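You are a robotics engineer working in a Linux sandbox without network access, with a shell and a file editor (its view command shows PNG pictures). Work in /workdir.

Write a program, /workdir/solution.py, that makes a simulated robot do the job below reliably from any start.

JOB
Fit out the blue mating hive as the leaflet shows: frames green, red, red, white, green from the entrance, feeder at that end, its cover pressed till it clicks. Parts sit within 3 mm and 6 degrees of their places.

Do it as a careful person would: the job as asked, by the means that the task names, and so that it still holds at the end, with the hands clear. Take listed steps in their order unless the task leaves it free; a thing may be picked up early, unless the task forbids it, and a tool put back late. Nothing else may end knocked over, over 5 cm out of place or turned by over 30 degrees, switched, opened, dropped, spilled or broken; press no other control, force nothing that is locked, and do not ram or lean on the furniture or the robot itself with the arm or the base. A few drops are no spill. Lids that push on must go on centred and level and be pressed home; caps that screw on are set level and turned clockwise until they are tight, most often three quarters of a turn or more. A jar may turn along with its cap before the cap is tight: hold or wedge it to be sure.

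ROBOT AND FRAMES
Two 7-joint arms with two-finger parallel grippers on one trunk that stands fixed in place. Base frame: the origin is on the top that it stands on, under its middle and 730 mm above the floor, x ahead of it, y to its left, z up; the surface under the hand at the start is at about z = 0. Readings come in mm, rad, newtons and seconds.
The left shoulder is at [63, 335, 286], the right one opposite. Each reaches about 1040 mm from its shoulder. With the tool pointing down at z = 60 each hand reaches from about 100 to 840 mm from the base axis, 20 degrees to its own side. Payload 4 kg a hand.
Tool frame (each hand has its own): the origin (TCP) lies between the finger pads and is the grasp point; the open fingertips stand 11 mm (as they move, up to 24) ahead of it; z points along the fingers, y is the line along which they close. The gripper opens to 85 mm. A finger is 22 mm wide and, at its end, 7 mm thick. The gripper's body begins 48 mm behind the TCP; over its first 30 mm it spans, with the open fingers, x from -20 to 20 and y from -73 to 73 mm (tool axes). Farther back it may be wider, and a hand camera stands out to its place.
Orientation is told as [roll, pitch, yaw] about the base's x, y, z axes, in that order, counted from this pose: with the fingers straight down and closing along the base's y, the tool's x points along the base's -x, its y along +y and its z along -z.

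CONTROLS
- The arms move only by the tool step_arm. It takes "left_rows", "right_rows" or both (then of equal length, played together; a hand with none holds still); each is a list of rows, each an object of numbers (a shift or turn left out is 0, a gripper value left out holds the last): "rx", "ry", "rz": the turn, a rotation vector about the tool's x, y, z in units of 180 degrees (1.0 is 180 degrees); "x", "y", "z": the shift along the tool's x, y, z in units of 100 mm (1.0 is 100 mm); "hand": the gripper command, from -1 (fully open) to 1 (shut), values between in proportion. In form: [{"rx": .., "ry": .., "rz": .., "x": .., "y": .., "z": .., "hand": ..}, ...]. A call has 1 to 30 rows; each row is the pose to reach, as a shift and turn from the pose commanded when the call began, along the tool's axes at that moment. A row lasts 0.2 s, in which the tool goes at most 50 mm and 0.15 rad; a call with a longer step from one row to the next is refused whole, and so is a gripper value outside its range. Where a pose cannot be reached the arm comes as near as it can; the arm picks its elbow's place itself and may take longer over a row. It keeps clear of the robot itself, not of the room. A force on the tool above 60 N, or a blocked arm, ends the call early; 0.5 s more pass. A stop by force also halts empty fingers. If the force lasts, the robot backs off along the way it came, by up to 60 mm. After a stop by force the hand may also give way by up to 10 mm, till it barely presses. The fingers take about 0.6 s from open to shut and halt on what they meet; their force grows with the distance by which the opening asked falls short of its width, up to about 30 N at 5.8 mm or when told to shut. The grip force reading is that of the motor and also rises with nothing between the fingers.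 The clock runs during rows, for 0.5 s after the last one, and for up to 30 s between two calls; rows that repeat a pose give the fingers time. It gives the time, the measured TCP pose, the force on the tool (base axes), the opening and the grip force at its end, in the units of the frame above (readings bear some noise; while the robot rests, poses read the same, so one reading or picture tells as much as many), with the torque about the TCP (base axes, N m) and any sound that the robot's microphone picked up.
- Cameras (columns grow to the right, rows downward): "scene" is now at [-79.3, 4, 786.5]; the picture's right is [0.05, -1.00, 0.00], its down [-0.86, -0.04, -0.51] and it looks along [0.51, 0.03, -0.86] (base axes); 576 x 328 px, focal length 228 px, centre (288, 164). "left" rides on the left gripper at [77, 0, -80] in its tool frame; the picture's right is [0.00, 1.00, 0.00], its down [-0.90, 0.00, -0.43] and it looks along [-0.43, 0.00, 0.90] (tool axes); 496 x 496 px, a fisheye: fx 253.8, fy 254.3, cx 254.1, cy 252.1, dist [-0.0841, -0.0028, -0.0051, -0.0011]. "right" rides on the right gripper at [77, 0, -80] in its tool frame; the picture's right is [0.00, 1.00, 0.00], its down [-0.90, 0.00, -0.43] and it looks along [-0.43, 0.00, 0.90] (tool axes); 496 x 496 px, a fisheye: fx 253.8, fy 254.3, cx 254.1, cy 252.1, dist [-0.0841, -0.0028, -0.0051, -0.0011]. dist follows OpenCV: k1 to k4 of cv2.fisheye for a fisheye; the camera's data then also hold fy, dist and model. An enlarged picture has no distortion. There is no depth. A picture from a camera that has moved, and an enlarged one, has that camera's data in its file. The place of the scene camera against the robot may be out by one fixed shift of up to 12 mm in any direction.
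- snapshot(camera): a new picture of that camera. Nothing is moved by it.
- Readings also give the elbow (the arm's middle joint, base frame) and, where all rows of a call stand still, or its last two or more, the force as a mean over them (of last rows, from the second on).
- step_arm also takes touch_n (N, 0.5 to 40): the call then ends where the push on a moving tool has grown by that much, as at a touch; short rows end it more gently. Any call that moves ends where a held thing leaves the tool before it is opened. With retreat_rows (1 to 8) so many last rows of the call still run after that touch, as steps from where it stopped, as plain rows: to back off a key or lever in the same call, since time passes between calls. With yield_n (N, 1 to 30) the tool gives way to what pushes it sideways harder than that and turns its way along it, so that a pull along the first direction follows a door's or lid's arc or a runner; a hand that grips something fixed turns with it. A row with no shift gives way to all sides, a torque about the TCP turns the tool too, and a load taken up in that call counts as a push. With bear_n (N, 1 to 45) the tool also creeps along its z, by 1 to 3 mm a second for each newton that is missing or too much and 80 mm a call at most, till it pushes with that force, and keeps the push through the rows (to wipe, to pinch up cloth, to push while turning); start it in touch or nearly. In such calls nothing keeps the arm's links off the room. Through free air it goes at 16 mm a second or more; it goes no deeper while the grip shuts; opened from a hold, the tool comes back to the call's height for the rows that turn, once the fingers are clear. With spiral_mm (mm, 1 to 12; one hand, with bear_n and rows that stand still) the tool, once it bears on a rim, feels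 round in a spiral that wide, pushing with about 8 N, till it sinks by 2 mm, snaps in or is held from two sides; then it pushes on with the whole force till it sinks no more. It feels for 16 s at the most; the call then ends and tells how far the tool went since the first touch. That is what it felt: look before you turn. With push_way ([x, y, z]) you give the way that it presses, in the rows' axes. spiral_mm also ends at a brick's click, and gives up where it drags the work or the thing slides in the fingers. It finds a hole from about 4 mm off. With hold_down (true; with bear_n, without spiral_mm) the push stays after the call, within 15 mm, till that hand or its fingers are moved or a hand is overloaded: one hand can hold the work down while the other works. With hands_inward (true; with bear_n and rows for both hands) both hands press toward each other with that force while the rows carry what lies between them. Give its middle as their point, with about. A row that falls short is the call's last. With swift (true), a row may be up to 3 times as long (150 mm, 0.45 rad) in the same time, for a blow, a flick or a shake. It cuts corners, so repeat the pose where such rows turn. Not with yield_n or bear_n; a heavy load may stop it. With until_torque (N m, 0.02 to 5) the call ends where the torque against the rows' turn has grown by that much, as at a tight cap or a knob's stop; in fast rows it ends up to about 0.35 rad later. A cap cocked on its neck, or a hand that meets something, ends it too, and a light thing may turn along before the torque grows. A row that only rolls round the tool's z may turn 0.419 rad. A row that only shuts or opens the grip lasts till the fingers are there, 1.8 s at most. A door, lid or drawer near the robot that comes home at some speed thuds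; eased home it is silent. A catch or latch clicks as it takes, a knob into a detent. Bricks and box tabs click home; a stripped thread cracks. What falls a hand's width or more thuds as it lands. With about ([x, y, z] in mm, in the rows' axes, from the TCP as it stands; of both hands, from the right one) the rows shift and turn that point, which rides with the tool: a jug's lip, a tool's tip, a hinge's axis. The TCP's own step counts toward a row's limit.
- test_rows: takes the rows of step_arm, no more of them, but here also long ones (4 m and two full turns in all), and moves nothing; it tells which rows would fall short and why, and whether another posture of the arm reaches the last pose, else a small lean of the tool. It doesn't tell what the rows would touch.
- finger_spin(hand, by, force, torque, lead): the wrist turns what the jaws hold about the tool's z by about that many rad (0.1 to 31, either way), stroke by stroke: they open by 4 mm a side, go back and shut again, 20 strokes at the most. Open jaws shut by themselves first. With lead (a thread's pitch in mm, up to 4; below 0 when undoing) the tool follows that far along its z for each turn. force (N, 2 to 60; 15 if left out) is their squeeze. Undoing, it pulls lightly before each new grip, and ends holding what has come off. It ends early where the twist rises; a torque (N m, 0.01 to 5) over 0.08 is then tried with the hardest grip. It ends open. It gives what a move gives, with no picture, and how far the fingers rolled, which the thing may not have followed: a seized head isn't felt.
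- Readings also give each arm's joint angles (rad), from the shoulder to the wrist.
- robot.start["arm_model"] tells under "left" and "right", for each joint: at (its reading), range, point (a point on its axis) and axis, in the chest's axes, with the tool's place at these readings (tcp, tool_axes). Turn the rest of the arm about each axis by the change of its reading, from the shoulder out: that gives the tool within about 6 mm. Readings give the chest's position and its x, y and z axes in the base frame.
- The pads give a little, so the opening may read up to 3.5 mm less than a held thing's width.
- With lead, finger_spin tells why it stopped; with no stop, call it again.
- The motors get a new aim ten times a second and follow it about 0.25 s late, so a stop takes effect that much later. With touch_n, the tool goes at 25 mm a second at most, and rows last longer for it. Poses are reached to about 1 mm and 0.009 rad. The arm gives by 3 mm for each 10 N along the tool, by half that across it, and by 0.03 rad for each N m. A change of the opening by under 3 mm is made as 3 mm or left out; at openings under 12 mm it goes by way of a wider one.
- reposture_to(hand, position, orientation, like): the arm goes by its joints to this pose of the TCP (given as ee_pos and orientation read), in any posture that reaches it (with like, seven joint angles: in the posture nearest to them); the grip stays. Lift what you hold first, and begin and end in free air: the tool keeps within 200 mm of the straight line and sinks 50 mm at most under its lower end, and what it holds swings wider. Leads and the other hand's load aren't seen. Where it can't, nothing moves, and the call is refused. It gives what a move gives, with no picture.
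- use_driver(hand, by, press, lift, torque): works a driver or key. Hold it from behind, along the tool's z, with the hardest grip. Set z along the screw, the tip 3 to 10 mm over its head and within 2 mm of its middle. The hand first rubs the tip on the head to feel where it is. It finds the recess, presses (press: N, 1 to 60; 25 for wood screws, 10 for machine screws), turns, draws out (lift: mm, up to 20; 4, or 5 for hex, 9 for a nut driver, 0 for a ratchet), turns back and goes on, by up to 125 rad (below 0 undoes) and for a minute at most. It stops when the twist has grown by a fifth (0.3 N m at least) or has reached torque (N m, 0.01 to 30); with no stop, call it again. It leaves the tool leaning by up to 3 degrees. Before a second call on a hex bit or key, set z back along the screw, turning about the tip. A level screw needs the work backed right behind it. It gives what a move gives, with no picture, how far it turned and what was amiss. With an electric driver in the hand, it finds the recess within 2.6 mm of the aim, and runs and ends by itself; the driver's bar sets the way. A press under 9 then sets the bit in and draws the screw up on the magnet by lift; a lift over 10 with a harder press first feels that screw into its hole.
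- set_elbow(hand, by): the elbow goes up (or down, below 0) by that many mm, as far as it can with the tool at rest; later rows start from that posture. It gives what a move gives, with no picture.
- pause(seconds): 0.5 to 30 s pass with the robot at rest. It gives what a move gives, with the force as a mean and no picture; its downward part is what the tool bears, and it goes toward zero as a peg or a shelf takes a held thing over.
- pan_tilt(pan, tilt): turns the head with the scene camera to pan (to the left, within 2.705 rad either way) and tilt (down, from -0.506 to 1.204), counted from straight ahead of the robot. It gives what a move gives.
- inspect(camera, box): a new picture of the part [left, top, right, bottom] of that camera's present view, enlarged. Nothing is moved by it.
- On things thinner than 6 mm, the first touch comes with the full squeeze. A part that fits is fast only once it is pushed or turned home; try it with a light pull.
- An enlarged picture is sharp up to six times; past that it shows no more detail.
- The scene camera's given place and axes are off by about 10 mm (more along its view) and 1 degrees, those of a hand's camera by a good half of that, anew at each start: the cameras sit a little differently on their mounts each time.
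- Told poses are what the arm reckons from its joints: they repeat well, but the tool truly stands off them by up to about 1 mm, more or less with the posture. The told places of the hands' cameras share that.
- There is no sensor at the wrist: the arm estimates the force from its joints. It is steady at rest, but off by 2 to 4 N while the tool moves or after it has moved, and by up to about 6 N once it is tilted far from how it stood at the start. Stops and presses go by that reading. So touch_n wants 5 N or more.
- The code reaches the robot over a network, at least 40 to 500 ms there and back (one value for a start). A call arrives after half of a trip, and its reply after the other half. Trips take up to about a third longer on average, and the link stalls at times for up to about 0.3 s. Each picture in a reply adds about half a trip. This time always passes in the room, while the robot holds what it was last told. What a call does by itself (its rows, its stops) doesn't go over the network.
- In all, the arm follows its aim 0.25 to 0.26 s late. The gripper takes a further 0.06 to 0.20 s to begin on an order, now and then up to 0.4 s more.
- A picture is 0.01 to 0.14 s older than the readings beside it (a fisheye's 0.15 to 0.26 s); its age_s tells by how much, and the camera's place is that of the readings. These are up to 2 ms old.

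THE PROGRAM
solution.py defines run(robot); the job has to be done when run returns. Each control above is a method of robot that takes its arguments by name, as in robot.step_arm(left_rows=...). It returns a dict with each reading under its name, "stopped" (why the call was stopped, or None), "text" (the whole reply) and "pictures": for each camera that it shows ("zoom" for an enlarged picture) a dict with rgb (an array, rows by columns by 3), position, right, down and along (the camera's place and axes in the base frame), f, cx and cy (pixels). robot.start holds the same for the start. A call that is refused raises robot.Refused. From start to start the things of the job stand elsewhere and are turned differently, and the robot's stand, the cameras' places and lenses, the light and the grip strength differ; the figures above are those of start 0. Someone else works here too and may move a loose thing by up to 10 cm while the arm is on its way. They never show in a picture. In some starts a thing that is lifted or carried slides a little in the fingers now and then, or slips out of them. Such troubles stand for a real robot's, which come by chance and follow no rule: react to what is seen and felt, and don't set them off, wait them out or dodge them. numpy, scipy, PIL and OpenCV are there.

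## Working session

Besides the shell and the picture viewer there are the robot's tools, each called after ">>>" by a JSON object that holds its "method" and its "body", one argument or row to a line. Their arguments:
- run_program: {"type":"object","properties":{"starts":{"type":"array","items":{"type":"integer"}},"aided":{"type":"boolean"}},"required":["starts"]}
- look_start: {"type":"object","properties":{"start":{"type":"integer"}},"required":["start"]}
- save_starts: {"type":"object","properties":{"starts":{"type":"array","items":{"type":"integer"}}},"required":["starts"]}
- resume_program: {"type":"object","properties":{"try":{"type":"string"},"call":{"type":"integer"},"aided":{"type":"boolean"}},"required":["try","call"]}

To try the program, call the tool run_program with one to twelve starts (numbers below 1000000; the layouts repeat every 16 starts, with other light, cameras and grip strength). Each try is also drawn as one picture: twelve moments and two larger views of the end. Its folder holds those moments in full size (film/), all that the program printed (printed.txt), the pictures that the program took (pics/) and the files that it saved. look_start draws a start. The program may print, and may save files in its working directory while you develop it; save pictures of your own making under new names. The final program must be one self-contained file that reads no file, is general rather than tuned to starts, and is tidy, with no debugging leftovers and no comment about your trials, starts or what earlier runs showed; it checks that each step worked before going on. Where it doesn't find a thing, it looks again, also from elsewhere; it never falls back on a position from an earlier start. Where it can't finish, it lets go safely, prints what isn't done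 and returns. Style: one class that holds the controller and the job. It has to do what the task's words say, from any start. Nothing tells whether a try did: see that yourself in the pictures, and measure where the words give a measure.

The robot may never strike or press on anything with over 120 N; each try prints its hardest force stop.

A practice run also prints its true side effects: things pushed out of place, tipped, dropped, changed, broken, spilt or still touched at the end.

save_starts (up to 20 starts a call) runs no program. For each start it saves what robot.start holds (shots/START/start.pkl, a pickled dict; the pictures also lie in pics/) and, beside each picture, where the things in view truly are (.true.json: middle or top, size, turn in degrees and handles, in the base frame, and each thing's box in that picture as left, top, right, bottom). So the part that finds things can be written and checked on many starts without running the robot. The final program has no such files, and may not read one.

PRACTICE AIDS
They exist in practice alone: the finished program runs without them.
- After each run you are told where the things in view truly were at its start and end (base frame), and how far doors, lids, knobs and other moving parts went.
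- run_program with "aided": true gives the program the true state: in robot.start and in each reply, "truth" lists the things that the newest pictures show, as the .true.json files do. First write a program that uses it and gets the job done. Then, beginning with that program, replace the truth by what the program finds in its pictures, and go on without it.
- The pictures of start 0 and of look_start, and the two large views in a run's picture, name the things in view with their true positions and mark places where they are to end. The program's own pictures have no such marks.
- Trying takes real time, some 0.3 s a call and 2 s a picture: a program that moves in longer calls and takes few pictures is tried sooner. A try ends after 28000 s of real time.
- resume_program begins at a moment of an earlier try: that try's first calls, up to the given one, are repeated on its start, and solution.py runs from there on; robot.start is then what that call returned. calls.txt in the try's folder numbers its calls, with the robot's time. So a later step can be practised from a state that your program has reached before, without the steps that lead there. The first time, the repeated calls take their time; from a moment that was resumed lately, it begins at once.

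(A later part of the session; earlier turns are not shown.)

>>> {"method": "run_program", "body": {
  "starts": [24,25,26,27,28,29,30,31,32,33,34,35]
}}

```text
start 24: the program ran to its end; ended at 812 s after 443 calls; force stops 0; side effects: none; picture: runs/012_start24/film.png
truly, at the start (base frame, mm): entrance gate middle [819.0, -234.0, 57.0], turned 135.0 degrees; foundation frame middle [580.0, -254.0, 69.0], turned 135.0 degrees; brood frame middle [654.0, -180.0, 69.0], turned 135.0 degrees; brood frame middle [555.0, -279.0, 69.0], turned 135.0 degrees; honey store frame middle [629.0, -205.0, 69.0], turned 135.0 degrees; foundation frame middle [605.0, -230.0, 69.0], turned 135.0 degrees; crown board middle [304.0, 43.0, 25.0], turned 135.0 degrees; queen cage middle [750.0, -304.0, 47.0], turned 135.0 degrees; syrup feeder middle [672.0, -382.0, 35.0], turned 135.0 degrees; bee guard middle [460.0, 120.0, 25.0], turned 135.0 degrees; hive roof middle [170.0, 191.0, 64.0], turned 135.0 degrees; feeder cover middle [392.0, 188.0, 22.0], turned 135.0 degrees; mating hive middle [460.0, -77.0, 79.0], turned 135.0 degrees; hive board middle [456.0, -39.0, 60.0], turned 135.0 degrees
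truly, at the end (base frame, mm): entrance gate middle [531.0, -6.0, 67.0], turned 135.0 degrees; foundation frame middle [499.0, -38.0, 87.0], turned 135.0 degrees; brood frame middle [450.0, -89.0, 87.0], turned 135.0 degrees; brood frame middle [475.0, -64.0, 87.0], turned 135.0 degrees; honey store frame middle [425.0, -113.0, 87.0], turned 135.0 degrees; foundation frame middle [401.0, -138.0, 87.0], turned 135.0 degrees; crown board middle [449.0, -87.0, 150.0], turned 135.0 degrees; queen cage middle [412.0, -125.0, 126.0], turned 135.0 degrees; syrup feeder middle [482.0, -54.0, 157.0], turned 134.0 degrees; bee guard middle [482.0, -53.0, 160.0], turned 134.0 degrees; hive roof middle [449.0, -88.0, 172.0], turned 136.0 degrees; feeder cover middle [482.0, -54.0, 183.0], turned 134.0 degrees; hive leaflet middle [436.0, -523.0, 133.0], turned 137.0 degrees
The hive is fitted out.

start 25: the program ran to its end; ended at 723 s after 449 calls; force stops 0; side effects: none; picture: runs/012_start25/film.png
truly, at the start (base frame, mm): entrance gate middle [819.0, -234.0, 57.0], turned 135.0 degrees; foundation frame middle [580.0, -254.0, 69.0], turned 135.0 degrees; brood frame middle [654.0, -180.0, 69.0], turned 135.0 degrees; brood frame middle [555.0, -279.0, 69.0], turned 135.0 degrees; honey store frame middle [629.0, -205.0, 69.0], turned 135.0 degrees; foundation frame middle [605.0, -230.0, 69.0], turned 135.0 degrees; crown board middle [304.0, 43.0, 25.0], turned 135.0 degrees; queen cage middle [750.0, -304.0, 47.0], turned 135.0 degrees; syrup feeder middle [672.0, -382.0, 35.0], turned 135.0 degrees; bee guard middle [460.0, 120.0, 25.0], turned 135.0 degrees; hive roof middle [170.0, 191.0, 64.0], turned 135.0 degrees; feeder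 cover middle [392.0, 188.0, 22.0], turned 135.0 degrees; hive leaflet middle [443.0, -518.0, 133.0], turned 137.0 degrees; mating hive middle [460.0, -77.0, 79.0], turned 135.0 degrees; hive board middle [456.0, -39.0, 60.0], turned 135.0 degrees
truly, at the end (base frame, mm): entrance gate middle [531.0, -7.0, 67.0], turned 135.0 degrees; foundation frame middle [499.0, -39.0, 87.0], turned 135.0 degrees; brood frame middle [449.0, -88.0, 87.0], turned 135.0 degrees; brood frame middle [474.0, -63.0, 87.0], turned 135.0 degrees; honey store frame middle [425.0, -113.0, 87.0], turned 135.0 degrees; foundation frame middle [400.0, -138.0, 87.0], turned 135.0 degrees; crown board middle [450.0, -88.0, 150.0], turned 135.0 degrees; queen cage middle [412.0, -125.0, 126.0], turned 135.0 degrees; syrup feeder middle [483.0, -55.0, 157.0], turned 131.0 degrees; bee guard middle [483.0, -55.0, 160.0], turned 135.0 degrees; hive roof middle [449.0, -88.0, 172.0], turned 135.0 degrees; feeder cover middle [483.0, -55.0, 183.0], turned 135.0 degrees; hive leaflet middle [443.0, -518.0, 133.0], turned 137.0 degrees
The hive is fitted out.

start 26: the program ran to its end; ended at 702 s after 474 calls; force stops 1, the hardest at 82 N; side effects: none; picture: runs/012_start26/film.png
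truly, at the start (base frame, mm): entrance gate middle [819.0, -234.0, 57.0], turned 135.0 degrees; foundation frame middle [580.0, -254.0, 69.0], turned 135.0 degrees; brood frame middle [654.0, -180.0, 69.0], turned 135.0 degrees; brood frame middle [555.0, -279.0, 69.0], turned 135.0 degrees; honey store frame middle [629.0, -205.0, 69.0], turned 135.0 degrees; foundation frame middle [605.0, -230.0, 69.0], turned 135.0 degrees; crown board middle [304.0, 43.0, 25.0], turned 135.0 degrees; queen cage middle [750.0, -304.0, 47.0], turned 135.0 degrees; syrup feeder middle [672.0, -382.0, 35.0], turned 135.0 degrees; bee guard middle [460.0, 120.0, 25.0], turned 135.0 degrees; hive roof middle [170.0, 191.0, 64.0], turned 135.0 degrees; feeder cover middle [392.0, 188.0, 22.0], turned 135.0 degrees; hive leaflet middle [404.0, -512.0, 133.0], turned 138.0 degrees; mating hive middle [460.0, -77.0, 79.0], turned 135.0 degrees; hive board middle [456.0, -39.0, 60.0], turned 135.0 degrees
truly, at the end (base frame, mm): entrance gate middle [530.0, -6.0, 67.0], turned 135.0 degrees; foundation frame middle [400.0, -138.0, 87.0], turned 135.0 degrees; brood frame middle [449.0, -88.0, 87.0], turned 135.0 degrees; brood frame middle [474.0, -64.0, 87.0], turned 135.0 degrees; honey store frame middle [425.0, -113.0, 87.0], turned 135.0 degrees; foundation frame middle [498.0, -38.0, 87.0], turned 135.0 degrees; crown board middle [449.0, -88.0, 150.0], turned 135.0 degrees; queen cage middle [412.0, -125.0, 126.0], turned 135.0 degrees; syrup feeder middle [482.0, -54.0, 157.0], turned 135.0 degrees; bee guard middle [483.0, -54.0, 160.0], turned 135.0 degrees; hive roof middle [449.0, -88.0, 172.0], turned 135.0 degrees; feeder cover middle [482.0, -54.0, 183.0], turned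 135.0 degrees; hive leaflet middle [404.0, -512.0, 133.0], turned 138.0 degrees
The hive is fitted out.

start 27: the program ran to its end; ended at 800 s after 453 calls; force stops 0; side effects: none; picture: runs/012_start27/film.png
truly, at the start (base frame, mm): entrance gate middle [819.0, -234.0, 57.0], turned 135.0 degrees; foundation frame middle [580.0, -254.0, 69.0], turned 135.0 degrees; brood frame middle [654.0, -180.0, 69.0], turned 135.0 degrees; brood frame middle [555.0, -279.0, 69.0], turned 135.0 degrees; honey store frame middle [629.0, -205.0, 69.0], turned 135.0 degrees; foundation frame middle [605.0, -230.0, 69.0], turned 135.0 degrees; crown board middle [304.0, 43.0, 25.0], turned 135.0 degrees; queen cage middle [750.0, -304.0, 47.0], turned 135.0 degrees; syrup feeder middle [672.0, -382.0, 35.0], turned 135.0 degrees; bee guard middle [460.0, 120.0, 25.0], turned 135.0 degrees; hive roof middle [170.0, 191.0, 64.0], turned 135.0 degrees; feeder cover middle [392.0, 188.0, 22.0], turned 135.0 degrees; hive leaflet middle [397.0, -506.0, 133.0], turned 140.0 degrees; mating hive middle [460.0, -77.0, 79.0], turned 135.0 degrees; hive board middle [456.0, -39.0, 60.0], turned 135.0 degrees
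truly, at the end (base frame, mm): entrance gate middle [531.0, -6.0, 67.0], turned 135.0 degrees; foundation frame middle [400.0, -137.0, 87.0], turned 135.0 degrees; brood frame middle [450.0, -88.0, 87.0], turned 135.0 degrees; brood frame middle [474.0, -63.0, 87.0], turned 135.0 degrees; honey store frame middle [425.0, -113.0, 87.0], turned 135.0 degrees; foundation frame middle [499.0, -38.0, 87.0], turned 135.0 degrees; crown board middle [449.0, -88.0, 150.0], turned 135.0 degrees; queen cage middle [412.0, -125.0, 126.0], turned 135.0 degrees; syrup feeder middle [482.0, -56.0, 157.0], turned 136.0 degrees; bee guard middle [483.0, -56.0, 160.0], turned 135.0 degrees; hive roof middle [451.0, -88.0, 172.0], turned 135.0 degrees; feeder cover middle [482.0, -56.0, 183.0], turned 135.0 degrees; hive leaflet middle [397.0, -506.0, 133.0], turned 140.0 degrees
The hive is fitted out.

start 28: the program ran to its end; ended at 776 s after 503 calls; force stops 0; side effects: none; picture: runs/012_start28/film.png
truly, at the start (base frame, mm): entrance gate middle [819.0, -234.0, 57.0], turned 135.0 degrees; foundation frame middle [580.0, -254.0, 69.0], turned 135.0 degrees; brood frame middle [654.0, -180.0, 69.0], turned 135.0 degrees; brood frame middle [555.0, -279.0, 69.0], turned 135.0 degrees; honey store frame middle [629.0, -205.0, 69.0], turned 135.0 degrees; foundation frame middle [605.0, -230.0, 69.0], turned 135.0 degrees; crown board middle [304.0, 43.0, 25.0], turned 135.0 degrees; queen cage middle [750.0, -304.0, 47.0], turned 135.0 degrees; syrup feeder middle [672.0, -382.0, 35.0], turned 135.0 degrees; bee guard middle [460.0, 120.0, 25.0], turned 135.0 degrees; hive roof middle [170.0, 191.0, 64.0], turned 135.0 degrees; feeder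 cover middle [392.0, 188.0, 22.0], turned 135.0 degrees; hive leaflet middle [417.0, -474.0, 133.0], turned 128.0 degrees; mating hive middle [460.0, -77.0, 79.0], turned 135.0 degrees; hive board middle [456.0, -39.0, 60.0], turned 135.0 degrees
truly, at the end (base frame, mm): entrance gate middle [531.0, -7.0, 67.0], turned 135.0 degrees; foundation frame middle [400.0, -138.0, 87.0], turned 135.0 degrees; brood frame middle [474.0, -64.0, 87.0], turned 135.0 degrees; brood frame middle [450.0, -89.0, 87.0], turned 135.0 degrees; honey store frame middle [425.0, -113.0, 87.0], turned 135.0 degrees; foundation frame middle [499.0, -40.0, 87.0], turned 135.0 degrees; crown board middle [449.0, -88.0, 150.0], turned 135.0 degrees; queen cage middle [412.0, -125.0, 126.0], turned 135.0 degrees; syrup feeder middle [482.0, -54.0, 157.0], turned 135.0 degrees; bee guard middle [482.0, -54.0, 160.0], turned 135.0 degrees; hive roof middle [451.0, -88.0, 172.0], turned 135.0 degrees; feeder cover middle [482.0, -54.0, 183.0], turned 135.0 degrees; hive leaflet middle [417.0, -474.0, 133.0], turned 128.0 degrees
The hive is fitted out.

start 29: the program ran to its end; ended at 696 s after 467 calls; force stops 0; side effects: none; picture: runs/012_start29/film.png
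truly, at the start (base frame, mm): entrance gate middle [819.0, -234.0, 57.0], turned 135.0 degrees; foundation frame middle [580.0, -255.0, 69.0], turned 135.0 degrees; brood frame middle [654.0, -180.0, 69.0], turned 135.0 degrees; brood frame middle [555.0, -279.0, 69.0], turned 135.0 degrees; honey store frame middle [629.0, -205.0, 69.0], turned 135.0 degrees; foundation frame middle [605.0, -230.0, 69.0], turned 135.0 degrees; crown board middle [304.0, 42.0, 25.0], turned 135.0 degrees; queen cage middle [750.0, -304.0, 47.0], turned 135.0 degrees; syrup feeder middle [672.0, -382.0, 35.0], turned 135.0 degrees; bee guard middle [460.0, 120.0, 25.0], turned 135.0 degrees; hive roof middle [170.0, 191.0, 64.0], turned 135.0 degrees; feeder cover middle [392.0, 187.0, 22.0], turned 135.0 degrees; mating hive middle [460.0, -78.0, 79.0], turned 135.0 degrees; hive leaflet middle [507.0, -498.0, 133.0], turned 135.0 degrees; hive board middle [456.0, -39.0, 60.0], turned 135.0 degrees
truly, at the end (base frame, mm): entrance gate middle [528.0, -11.0, 67.0], turned 134.0 degrees; foundation frame middle [496.0, -43.0, 87.0], turned 134.0 degrees; brood frame middle [471.0, -67.0, 87.0], turned 134.0 degrees; honey store frame middle [421.0, -116.0, 87.0], turned 134.0 degrees; foundation frame middle [396.0, -140.0, 87.0], turned 134.0 degrees; crown board middle [446.0, -91.0, 150.0], turned 134.0 degrees; queen cage middle [409.0, -127.0, 126.0], turned 135.0 degrees; syrup feeder middle [479.0, -58.0, 157.0], turned 135.0 degrees; bee guard middle [479.0, -58.0, 160.0], turned 135.0 degrees; hive roof middle [446.0, -92.0, 172.0], turned 134.0 degrees; feeder cover middle [479.0, -58.0, 183.0], turned 136.0 degrees; hive leaflet middle [507.0, -498.0, 133.0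], turned 135.0 degrees
The hive is fitted out.

start 30: the program ran to its end; ended at 580 s after 338 calls; force stops 0; side effects: hv gate on the floor; picture: runs/012_start30/film.png
truly, at the start (base frame, mm): entrance gate middle [819.0, -234.0, 57.0], turned 135.0 degrees; foundation frame middle [580.0, -254.0, 69.0], turned 135.0 degrees; brood frame middle [654.0, -180.0, 69.0], turned 135.0 degrees; brood frame middle [555.0, -279.0, 69.0], turned 135.0 degrees; honey store frame middle [629.0, -205.0, 69.0], turned 135.0 degrees; foundation frame middle [605.0, -230.0, 69.0], turned 135.0 degrees; crown board middle [304.0, 43.0, 25.0], turned 135.0 degrees; queen cage middle [750.0, -304.0, 47.0], turned 135.0 degrees; syrup feeder middle [672.0, -382.0, 35.0], turned 135.0 degrees; bee guard middle [460.0, 120.0, 25.0], turned 135.0 degrees; hive roof middle [170.0, 191.0, 64.0], turned 135.0 degrees; feeder cover middle [392.0, 188.0, 22.0], turned 135.0 degrees; mating hive middle [460.0, -77.0, 79.0], turned 135.0 degrees; hive leaflet middle [373.0, -513.0, 133.0], turned 146.0 degrees; hive board middle [456.0, -39.0, 60.0], turned 135.0 degrees
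truly, at the end (base frame, mm): foundation frame middle [400.0, -137.0, 87.0], turned 135.0 degrees; brood frame middle [474.0, -64.0, 87.0], turned 135.0 degrees; brood frame middle [450.0, -88.0, 87.0], turned 135.0 degrees; honey store frame middle [425.0, -113.0, 87.0], turned 135.0 degrees; foundation frame middle [499.0, -38.0, 87.0], turned 135.0 degrees; crown board middle [449.0, -88.0, 150.0], turned 135.0 degrees; queen cage middle [412.0, -125.0, 126.0], turned 135.0 degrees; syrup feeder middle [673.0, -382.0, 35.0], turned 134.0 degrees; bee guard middle [460.0, 120.0, 25.0], turned 135.0 degrees; hive roof middle [170.0, 191.0, 64.0], turned 135.0 degrees; feeder cover middle [392.0, 188.0, 22.0], turned 135.0 degrees; hive leaflet middle [373.0, -513.0, 133.0], turned 146.0 degrees
Stopped, as taker dropped. Not fitted: queen cage, feeder, bee guard, feeder cover, roof.

start 31: the program ran to its end; ended at 703 s after 441 calls; force stops 0; side effects: none; picture: runs/012_start31/film.png
truly, at the start (base frame, mm): entrance gate middle [819.0, -234.0, 57.0], turned 135.0 degrees; foundation frame middle [580.0, -254.0, 69.0], turned 135.0 degrees; brood frame middle [654.0, -180.0, 69.0], turned 135.0 degrees; brood frame middle [555.0, -279.0, 69.0], turned 135.0 degrees; honey store frame middle [629.0, -205.0, 69.0], turned 135.0 degrees; foundation frame middle [605.0, -230.0, 69.0], turned 135.0 degrees; crown board middle [304.0, 43.0, 25.0], turned 135.0 degrees; queen cage middle [750.0, -304.0, 47.0], turned 135.0 degrees; syrup feeder middle [672.0, -382.0, 35.0], turned 135.0 degrees; bee guard middle [460.0, 120.0, 25.0], turned 135.0 degrees; hive roof middle [170.0, 191.0, 64.0], turned 135.0 degrees; feeder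 cover middle [392.0, 188.0, 22.0], turned 135.0 degrees; mating hive middle [460.0, -77.0, 79.0], turned 135.0 degrees; hive board middle [456.0, -39.0, 60.0], turned 135.0 degrees; hive leaflet middle [364.0, -482.0, 133.0], turned 127.0 degrees
truly, at the end (base frame, mm): entrance gate middle [530.0, -6.0, 67.0], turned 135.0 degrees; foundation frame middle [499.0, -39.0, 87.0], turned 135.0 degrees; brood frame middle [449.0, -88.0, 87.0], turned 135.0 degrees; brood frame middle [474.0, -63.0, 87.0], turned 135.0 degrees; honey store frame middle [425.0, -113.0, 87.0], turned 135.0 degrees; foundation frame middle [400.0, -137.0, 87.0], turned 135.0 degrees; crown board middle [449.0, -88.0, 150.0], turned 135.0 degrees; queen cage middle [412.0, -124.0, 126.0], turned 135.0 degrees; syrup feeder middle [483.0, -55.0, 157.0], turned 135.0 degrees; bee guard middle [483.0, -55.0, 160.0], turned 135.0 degrees; hive roof middle [449.0, -88.0, 172.0], turned 135.0 degrees; feeder cover middle [483.0, -55.0, 183.0], turned 137.0 degrees; hive leaflet middle [364.0, -482.0, 133.0], turned 127.0 degrees
The hive is fitted out.

start 32: the program ran to its end; ended at 448 s after 211 calls; force stops 0; side effects: none; picture: runs/012_start32/film.png
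truly, at the start (base frame, mm): entrance gate middle [819.0, -234.0, 57.0], turned 135.0 degrees; foundation frame middle [580.0, -254.0, 69.0], turned 135.0 degrees; brood frame middle [654.0, -180.0, 69.0], turned 135.0 degrees; brood frame middle [555.0, -279.0, 69.0], turned 135.0 degrees; honey store frame middle [629.0, -205.0, 69.0], turned 135.0 degrees; foundation frame middle [605.0, -230.0, 69.0], turned 135.0 degrees; crown board middle [304.0, 43.0, 25.0], turned 135.0 degrees; queen cage middle [750.0, -304.0, 47.0], turned 135.0 degrees; syrup feeder middle [672.0, -382.0, 35.0], turned 135.0 degrees; bee guard middle [460.0, 120.0, 25.0], turned 135.0 degrees; hive roof middle [170.0, 191.0, 64.0], turned 135.0 degrees; feeder cover middle [392.0, 188.0, 22.0], turned 135.0 degrees; mating hive middle [460.0, -77.0, 79.0], turned 135.0 degrees; hive board middle [456.0, -39.0, 60.0], turned 135.0 degrees; hive leaflet middle [382.0, -475.0, 133.0], turned 144.0 degrees
truly, at the end (base frame, mm): entrance gate middle [836.0, -222.0, 28.0], turned 135.0 degrees; foundation frame middle [580.0, -254.0, 69.0], turned 135.0 degrees; brood frame middle [654.0, -180.0, 69.0], turned 135.0 degrees; brood frame middle [555.0, -279.0, 69.0], turned 135.0 degrees; honey store frame middle [629.0, -205.0, 69.0], turned 135.0 degrees; foundation frame middle [605.0, -230.0, 69.0], turned 135.0 degrees; crown board middle [304.0, 43.0, 25.0], turned 135.0 degrees; queen cage middle [750.0, -304.0, 47.0], turned 135.0 degrees; syrup feeder middle [672.0, -382.0, 35.0], turned 135.0 degrees; bee guard middle [460.0, 120.0, 25.0], turned 135.0 degrees; hive roof middle [170.0, 191.0, 64.0], turned 135.0 degrees; feeder cover middle [392.0, 188.0, 22.0], turned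 135.0 degrees; hive leaflet middle [382.0, -475.0, 133.0], turned 144.0 degrees
Stopped, as the entrance gate was not found. Not fitted: entrance gate, green frame, red frame, red frame, white frame, green frame, crown board, queen cage, feeder, bee guard, feeder cover, roof.

start 33: the program ran to its end; ended at 699 s after 436 calls; force stops 0; side effects: none; picture: runs/012_start33/film.png
truly, at the start (base frame, mm): entrance gate middle [819.0, -234.0, 57.0], turned 135.0 degrees; foundation frame middle [580.0, -254.0, 69.0], turned 135.0 degrees; brood frame middle [654.0, -180.0, 69.0], turned 135.0 degrees; brood frame middle [555.0, -279.0, 69.0], turned 135.0 degrees; honey store frame middle [629.0, -205.0, 69.0], turned 135.0 degrees; foundation frame middle [605.0, -230.0, 69.0], turned 135.0 degrees; crown board middle [304.0, 43.0, 25.0], turned 135.0 degrees; queen cage middle [750.0, -304.0, 47.0], turned 135.0 degrees; syrup feeder middle [672.0, -382.0, 35.0], turned 135.0 degrees; bee guard middle [460.0, 120.0, 25.0], turned 135.0 degrees; hive roof middle [170.0, 191.0, 64.0], turned 135.0 degrees; feeder cover middle [392.0, 188.0, 22.0], turned 135.0 degrees; mating hive middle [460.0, -77.0, 79.0], turned 135.0 degrees; hive leaflet middle [364.0, -457.0, 133.0], turned 149.0 degrees; hive board middle [456.0, -39.0, 60.0], turned 135.0 degrees
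truly, at the end (base frame, mm): entrance gate middle [531.0, -6.0, 67.0], turned 135.0 degrees; foundation frame middle [400.0, -138.0, 87.0], turned 135.0 degrees; brood frame middle [474.0, -63.0, 87.0], turned 135.0 degrees; brood frame middle [450.0, -88.0, 87.0], turned 135.0 degrees; honey store frame middle [425.0, -113.0, 87.0], turned 135.0 degrees; foundation frame middle [499.0, -39.0, 87.0], turned 135.0 degrees; crown board middle [449.0, -87.0, 150.0], turned 135.0 degrees; bee guard middle [509.0, 121.0, 26.0], turned -74.0 degrees; hive roof middle [449.0, -88.0, 172.0], turned 135.0 degrees; feeder cover middle [484.0, -54.0, 183.0], turned 141.0 degrees; hive leaflet middle [364.0, -457.0, 133.0], turned 149.0 degrees
The hive is fitted out.

start 34: the program ran to its end; ended at 452 s after 288 calls; force stops 0; side effects: none; picture: runs/012_start34/film.png
truly, at the start (base frame, mm): entrance gate middle [819.0, -234.0, 57.0], turned 135.0 degrees; foundation frame middle [580.0, -254.0, 69.0], turned 135.0 degrees; brood frame middle [654.0, -180.0, 69.0], turned 135.0 degrees; brood frame middle [555.0, -279.0, 69.0], turned 135.0 degrees; honey store frame middle [629.0, -205.0, 69.0], turned 135.0 degrees; foundation frame middle [605.0, -230.0, 69.0], turned 135.0 degrees; crown board middle [304.0, 43.0, 25.0], turned 135.0 degrees; queen cage middle [750.0, -304.0, 47.0], turned 135.0 degrees; syrup feeder middle [672.0, -382.0, 35.0], turned 135.0 degrees; bee guard middle [460.0, 120.0, 25.0], turned 135.0 degrees; hive roof middle [170.0, 191.0, 64.0], turned 135.0 degrees; feeder cover middle [392.0, 188.0, 22.0], turned 135.0 degrees; mating hive middle [460.0, -77.0, 79.0], turned 135.0 degrees; hive board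 middle [456.0, -39.0, 60.0], turned 135.0 degrees; hive leaflet middle [447.0, -470.0, 133.0], turned 142.0 degrees
truly, at the end (base frame, mm): foundation frame middle [498.0, -39.0, 87.0], turned 135.0 degrees; brood frame middle [449.0, -88.0, 87.0], turned 135.0 degrees; brood frame middle [474.0, -64.0, 87.0], turned 135.0 degrees; honey store frame middle [425.0, -113.0, 87.0], turned 135.0 degrees; foundation frame middle [399.0, -138.0, 87.0], turned 135.0 degrees; crown board middle [305.0, 42.0, 25.0], turned 135.0 degrees; queen cage middle [750.0, -304.0, 47.0], turned 135.0 degrees; syrup feeder middle [672.0, -382.0, 35.0], turned 135.0 degrees; bee guard middle [460.0, 120.0, 25.0], turned 135.0 degrees; hive roof middle [170.0, 191.0, 64.0], turned 135.0 degrees; feeder cover middle [392.0, 187.0, 22.0], turned 135.0 degrees; hive leaflet middle [447.0, -470.0, 133.0], turned 142.0 degrees
Stopped, as taker dropped. Not fitted: crown board, queen cage, feeder, bee guard, feeder cover, roof.

start 35: the program ran to its end; ended at 736 s after 439 calls; force stops 0; side effects: none; picture: runs/012_start35/film.png
truly, at the start (base frame, mm): entrance gate middle [819.0, -234.0, 57.0], turned 135.0 degrees; foundation frame middle [580.0, -255.0, 69.0], turned 135.0 degrees; brood frame middle [654.0, -180.0, 69.0], turned 135.0 degrees; brood frame middle [555.0, -279.0, 69.0], turned 135.0 degrees; honey store frame middle [629.0, -205.0, 69.0], turned 135.0 degrees; foundation frame middle [605.0, -230.0, 69.0], turned 135.0 degrees; crown board middle [304.0, 42.0, 25.0], turned 135.0 degrees; queen cage middle [750.0, -304.0, 47.0], turned 135.0 degrees; syrup feeder middle [672.0, -382.0, 35.0], turned 135.0 degrees;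 bee guard middle [460.0, 120.0, 25.0], turned 135.0 degrees; hive roof middle [170.0, 191.0, 64.0], turned 135.0 degrees; feeder cover middle [392.0, 187.0, 22.0], turned 135.0 degrees; mating hive middle [460.0, -78.0, 79.0], turned 135.0 degrees; hive leaflet middle [332.0, -416.0, 133.0], turned 153.0 degrees; hive board middle [456.0, -39.0, 60.0], turned 135.0 degrees
truly, at the end (base frame, mm): entrance gate middle [530.0, -6.0, 67.0], turned 135.0 degrees; foundation frame middle [400.0, -138.0, 87.0], turned 135.0 degrees; brood frame middle [474.0, -64.0, 87.0], turned 135.0 degrees; honey store frame middle [425.0, -113.0, 87.0], turned 135.0 degrees; foundation frame middle [498.0, -39.0, 87.0], turned 135.0 degrees; crown board middle [449.0, -89.0, 150.0], turned 135.0 degrees; queen cage middle [412.0, -126.0, 126.0], turned 134.0 degrees; syrup feeder middle [483.0, -56.0, 157.0], turned 135.0 degrees; bee guard middle [483.0, -57.0, 160.0], turned 135.0 degrees; hive roof middle [449.0, -89.0, 172.0], turned 135.0 degrees; feeder cover middle [483.0, -56.0, 183.0], turned 135.0 degrees; hive leaflet middle [336.0, -417.0, 133.0], turned 153.0 degrees
The hive is fitted out.
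```

```bash
cd /workdir; sed -i "s/elif 'calibrated' in l: show=True; l=l.split('\[(')\[0\]/elif 'calibrated' in l: show=min(nums(l.split(']')[0])[1:6])<.7; l=l.split(']')[0]/; s/'heard:'/'thud'/" dev/anom.py; python3 dev/anom.py 012 | grep -v 'NOTE look' | cut -c1-160
```

```text
== 012_start24
entran 153.1 #66 step_arm {'bear_n': 10, 'spiral_mm': 3} stopped in row 1 (right hand): it sank and bears again, or is held from two sides []
entran 153.1 watch #68 True sup 0.73 0.82 hive [31.51 -40.92 10.42 0.58] rel [-0.1 96.87 7.98 -1.86 1.11 1.] slide [-4.31 -1.1 2.63 0.17 -0.39 -0.8]
roof   The hive is fitted out.
== 012_start25
hive   25.4 recognise hive p12 at [27.18 -17.75] ((0.65), ([30.57, -40.25, 21.2 , -0.01, -0.01, -0.11])) after 0 misses
green  160.7 watch #85 True sup 0.98 0.87 hive [30.6 -39.86 11.37 -0.05] rel [0.38 69.08 154.6 -0.26 -0.5 -179.89] slide [-0.23 0.36 3.18 -0.38 0.42 -0.25]
red fr 211.7 watch #121 True sup 0.97 0.90 hive [30.8 -39.86 11.35 -0.11] rel [0.95 32.65 151.96 -0.97 -0.06 -179.75] slide [1.3 0.98 5.6 -0.96 0.07 0.04]
white  312.9 watch #189 True sup 0.96 0.90 hive [31.08 -39.73 11.48 -0.26] rel [-0.47 -34.71 153.67 -0.07 -0.07 -179.83] slide [-0.22 0.2 5.47 -0.16 0.2 -0.11]
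roof   The hive is fitted out.
== 012_start26
red fr 233.3 watch #150 True sup 0.99 0.95 hive [30.06 -39.71 11.43 0.16] rel [1.51 -1.79 155.09 -0.34 -0.23 -179.67] slide [0.84 0.17 3.14 -0.36 0.11 -0.]
bee gu 482.0 recognise bee guard p339 at [6.72 -71.06] ((0.64), ([-59.09, -177.26, 12.31, -0. , 0. , -12.14])) after 0 misses
bee gu 489.7 pick #344 False 0.07 [-63.96 -178.07 13.37 -0. 0. -14.29] 42.0 0.2
bee gu 511.0 recognise bee guard p354 at [10.61 41.01] ((0.8), ([-38.99, 48.81, 11.01, -0.01, 0. , 72.19])) after 2 misses
bee gu 517.2 #357 step_arm {} stopped in row 6 (right hand): the force on the tool passed its limit at 82 N (the readings are from after the stop) []
bee gu 517.2 MOVE SHORT right [1.37 -1.82 84.93 -0.97 0.4 0.24] [0.553, 0.698, -0.293, 1.346, 0.206, 1.145, 1.178] [1.7, 2.2, 4.8]
bee gu 518.5 pick #359 False 0.32 [-39.25 49.59 10.92 -0.01 0. 54.6] 47.5 0.1
bee gu 546.1 pick #372 False 0.96 [-110.15 114.72 11.27 -0. 0. 34.19] 41.5 0.1
roof   672.2 watch #456 True sup 0.72 0.82 hive [31.01 -39.52 10.75 0.35] rel [-0.73 0.86 201.73 0.07 -0.08 179.98] slide [0.8 -0.37 4.87 0.11 0.14 -0.12]
roof   The hive is fitted out.
== 012_start27
hive   27.4 recognise hive p12 at [8. -55.58] ((0.73), ([26.01, -33.06, 1.86, 0.01, 0.01, -0.07])) after 0 misses
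entran 154.6 #72 step_arm {'bear_n': 10, 'spiral_mm': 3} stopped in row 1 (right hand): it sank and bears again, or is held from two sides []
roof   The hive is fitted out.
== 012_start28
hive   23.8 recognise hive p12 at [35.27 -8.41] ((0.6), ([-1.2 , -38.71, 10.75, 0.04, -0.04, -89.87])) after 0 misses
hive   72.5 calibrated [(0.4), (0.26), (0.29), (0.31), (0.34), (0.33), (0.38)
hive   93.3 recognise hive p36 at [35.27 -8.41] ((0.71), ([26.45, -44.6 , -8.28, -0.02, -0.01, 178.17])) after 0 misses
hive   141.9 calibrated [(0.69), (0.62), (0.65), (0.78), (0.7), (0.86), (0.86)
entran 199.7 #98 step_arm {'bear_n': 10, 'spiral_mm': 3} stopped in row 1 (right hand): it sank and bears again, or is held from two sides []
entran 199.7 watch #100 True sup 0.57 0.67 hive [29.51 -40.07 11.36 -0.39] rel [0.62 96.37 6.87 -3.58 -1.21 0.61] slide [-3.76 0.57 5.17 -0.32 -0.81 0.1]
red fr 315.4 pick #187 False 0.25 [241.48 -87.87 31.19 0. -0. 179.11] 25.2 0.0
queen  526.5 watch #337 True sup 0.61 0.94 hive [30.57 -41.24 11.38 -0.31] rel [0.4 -54.44 173.81 -1.2 -0.32 3.29] slide [-0.43 1.07 0.41 -0.35 -1.2 -0.04]
bee gu 614.9 pick #397 False 0.97 [-110.32 114. 11.86 0. 0. 37.79] 42.4 0.0
roof   The hive is fitted out.
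== 012_start29
entran 134.8 #63 step_arm {'bear_n': 10, 'spiral_mm': 3} stopped in row 1 (right hand): it sank and bears again, or is held from two sides []
entran 134.8 watch #65 True sup 0.81 0.71 hive [32.22 -44.37 11.11 -0.1] rel [0.7 93.11 5.74 -3.9 -1.06 -0.39] slide [-6.58 0.42 4.33 0.04 -0.65 -0.02]
entran 137.0 watch #68 True sup 0.75 0.92 hive [32.15 -44.5 11.27 -0.24] rel [0.94 99.61 60.11 -2.67 -1.76 0.3] slide [6.2 -0.6 -4.41 -0.41 1.22 -0.61]
entran 155.9 #78 step_arm {'bear_n': 10, 'spiral_mm': 3} stopped in row 1 (right hand): it sank and bears again, or is held from two sides []
roof   The hive is fitted out.
== 012_start30
hive   25.5 recognise hive p12 at [23.01 -52.39] ((0.71), ([38.05, -36.15, -5.81, 0.01, -0.01, 0.02])) after 0 misses
hive   75.3 calibrated [(0.42), (0.45), (0.46), (0.62), (0.47), (0.56), (0.61)
hive   96.6 recognise hive p36 at [23.01 -52.39] ((0.62), ([28.5 , -44.95, 16.11, -0.04, -0. , 2.9])) after 0 misses
hive   146.6 calibrated [(0.87), (0.86), (0.86), (0.86), (0.62), (0.77), (0.86)
entran 177.2 #71 step_arm {} stopped in row 6 (right hand): the held thing left the tool ['heard: thud']
entran 177.2 pick #71 False 0.91 [394.79 105.11 10.32 -0.01 -0. -0.23] 0.0 31.9
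entran 177.2 NOTE dropped entrance gate [350.4 99.52 170.62] width 0.0
entran 178.6 #72 step_arm {} ['heard: thud']
entran 180.1 #73 step_arm {} ['heard: thud']
entran 180.1 MOVE SHORT right [7.5 1.21 -20.72 0.16 -0.23 0.05] [0.103, 1.145, -0.119, 0.021, -0.059, 1.749, 0.625] [-2.6, 0.7, -0.7]
feeder 536.9 #325 step_arm {} stopped in row 4 (right hand): the held thing left the tool []
feeder 538.7 pick #326 False 0.98 [395.46 -89.3 16.38 0. 0. 7.67] 0.0 30.0
feeder 538.7 NOTE dropped feeder [395.81 -88.6 185.98] width 0.0
feeder Stopped, as taker dropped. Not fitted: queen cage, feeder, bee guard, feeder cover, roof.
== 012_start31
white  304.6 watch #185 True sup 0.92 0.96 hive [30.5 -39.64 11.91 0.06] rel [-0.02 -34.62 153.91 0.1 -0.28 -179.91] slide [0.21 -0.13 4.2 -0.1 0.21 -0.13]
feeder 604.8 watch #388 True sup 0.82 0.93 hive [30.5 -39.55 12.24 0.26] rel [0.58 46.36 180.72 0.16 -0.32 -9.85] slide [-0.68 0.51 7.58 -0.01 0.12 -0.01]
roof   The hive is fitted out.
== 012_start32
hive   23.3 recognise hive p12 at [34.68 -50.97] ((0.61), ([-8.91, -35.23, 26.39, -0.02, 0.03, -89.57])) after 0 misses
hive   70.9 calibrated [(0.34), (0.35), (0.34), (0.38), (0.35), (0.3), (0.38)
hive   91.4 recognise hive p36 at [34.68 -50.97] ((0.64), ([1.57, -36.19, 9.47, 0.01, -0.02, -87.8])) after 0 misses
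hive   139.0 calibrated [(0.35), (0.32), (0.3), (0.36), (0.32), (0.31), (0.36)
hive   213.2 recognise hive p88 at [335.88 9.19] ((0.65), ([30.47, -54.23, -18.45, 0. , 0.01, 2.88])) after 8 misses
hive   261.1 calibrated [(0.52), (0.72), (0.47), (0.63), (0.46), (0.61), (0.71)
entran 292.9 watch #125 True sup 0.73 0.75 hive [27.75 -41.85 8.05 0.05] rel [5.09 112.87 178.98 -3.02 -0.55 0.26] slide [12.02 1.62 -14.24 -0.42 -3.27 -0.13]
entran 336.1 insert #161 False [-0.25 107.79 156.11 -0.31 0.06 0.24]
entran 348.2 PUT BACK
entran Stopped, as the entrance gate was not found. Not fitted: entrance gate, green frame, red frame, red frame, white frame, green frame, crown board, queen c
== 012_start33
red fr 243.8 watch #147 True sup 0.98 0.95 hive [29.81 -40.05 12.34 -0.04] rel [-2.32 -1.77 155.2 -0.86 -0.03 -179.91] slide [-2.6 0.24 3.38 -0.63 0.21 -0.06]
bee gu 529.0 pick #343 False 0.93 [-109.63 114.8 12.95 -0. 0.01 40.12] 42.6 0.0
bee gu 552.3 #358 step_arm {} stopped in row 4 (left hand): the held thing left the tool ['heard: thud']
bee gu 552.3 MOVE SHORT left [-65.74 72.65 -0.03 -0.25 -0.27 0.] [0.744, 0.518, 0.223, 1.429, -0.119, 1.208, -1.372] [1.3, 2.0, -3.1]
bee gu 552.3 insert #358 False [-77.99 108.42 188.4 0.18 0.25 4.65]
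bee gu 552.3 NOTE dropped bee guard [-48.32 68.78 200.23] width 0.0
roof   The hive is fitted out.
== 012_start34
entran 136.9 #75 step_arm {'bear_n': 10, 'spiral_mm': 3} stopped in row 1 (right hand): it sank and bears again, or is held from two sides []
entran 136.9 watch #77 True sup 0.60 0.71 hive [30.13 -40.37 9.41 0.68] rel [-0.63 99. 8.11 -2.07 0.32 0.75] slide [-1.85 -0.59 3.78 0.59 0.63 -0.8]
green  162.3 pick #95 False 0.94 [239.38 -29.23 18.75 0.01 -0. -179.38] 25.4 0.0
green  374.5 watch #249 True sup 0.97 0.96 hive [28.49 -39.83 10.79 0.46] rel [-0.49 -70.93 41.83 -0.66 0.23 -179.94] slide [-0.23 -0.06 6.44 -0.51 -0.09 -0.06]
crown  416.9 #276 step_arm {} stopped in row 6 (left hand): the held thing left the tool ['heard: thud']
crown  416.9 pick #276 False 0.98 [-165.64 -49.25 11.4 0.03 0.02 0.39] 0.0 22.7
crown  416.9 NOTE dropped crown board [-166.56 -49.12 168.96] width 0.0
crown  Stopped, as taker dropped. Not fitted: crown board, queen cage, feeder, bee guard, feeder cover, roof.
== 012_start35
hive   78.2 calibrated [(0.84), (0.83), (0.83), (0.83), (0.66), (0.77), (0.84)
entran 142.1 #66 step_arm {'bear_n': 10, 'spiral_mm': 3} stopped in row 1 (right hand): it sank and bears again, or is held from two sides []
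entran 142.1 watch #68 True sup 0.56 0.95 hive [29.76 -40.15 12.2 -0.41] rel [0.74 98.35 11.53 -2.7 -1.4 -0.33] slide [-0.6 -0.36 0.79 -0.03 -1.37 0.23]
bee gu 568.8 recognise bee guard p341 at [-47.58 47.49] ((0.9), ([-109.91, 115.04, 8.38, 0. , -0. , 31.82])) after 2 misses
roof   The hive is fitted out.
```

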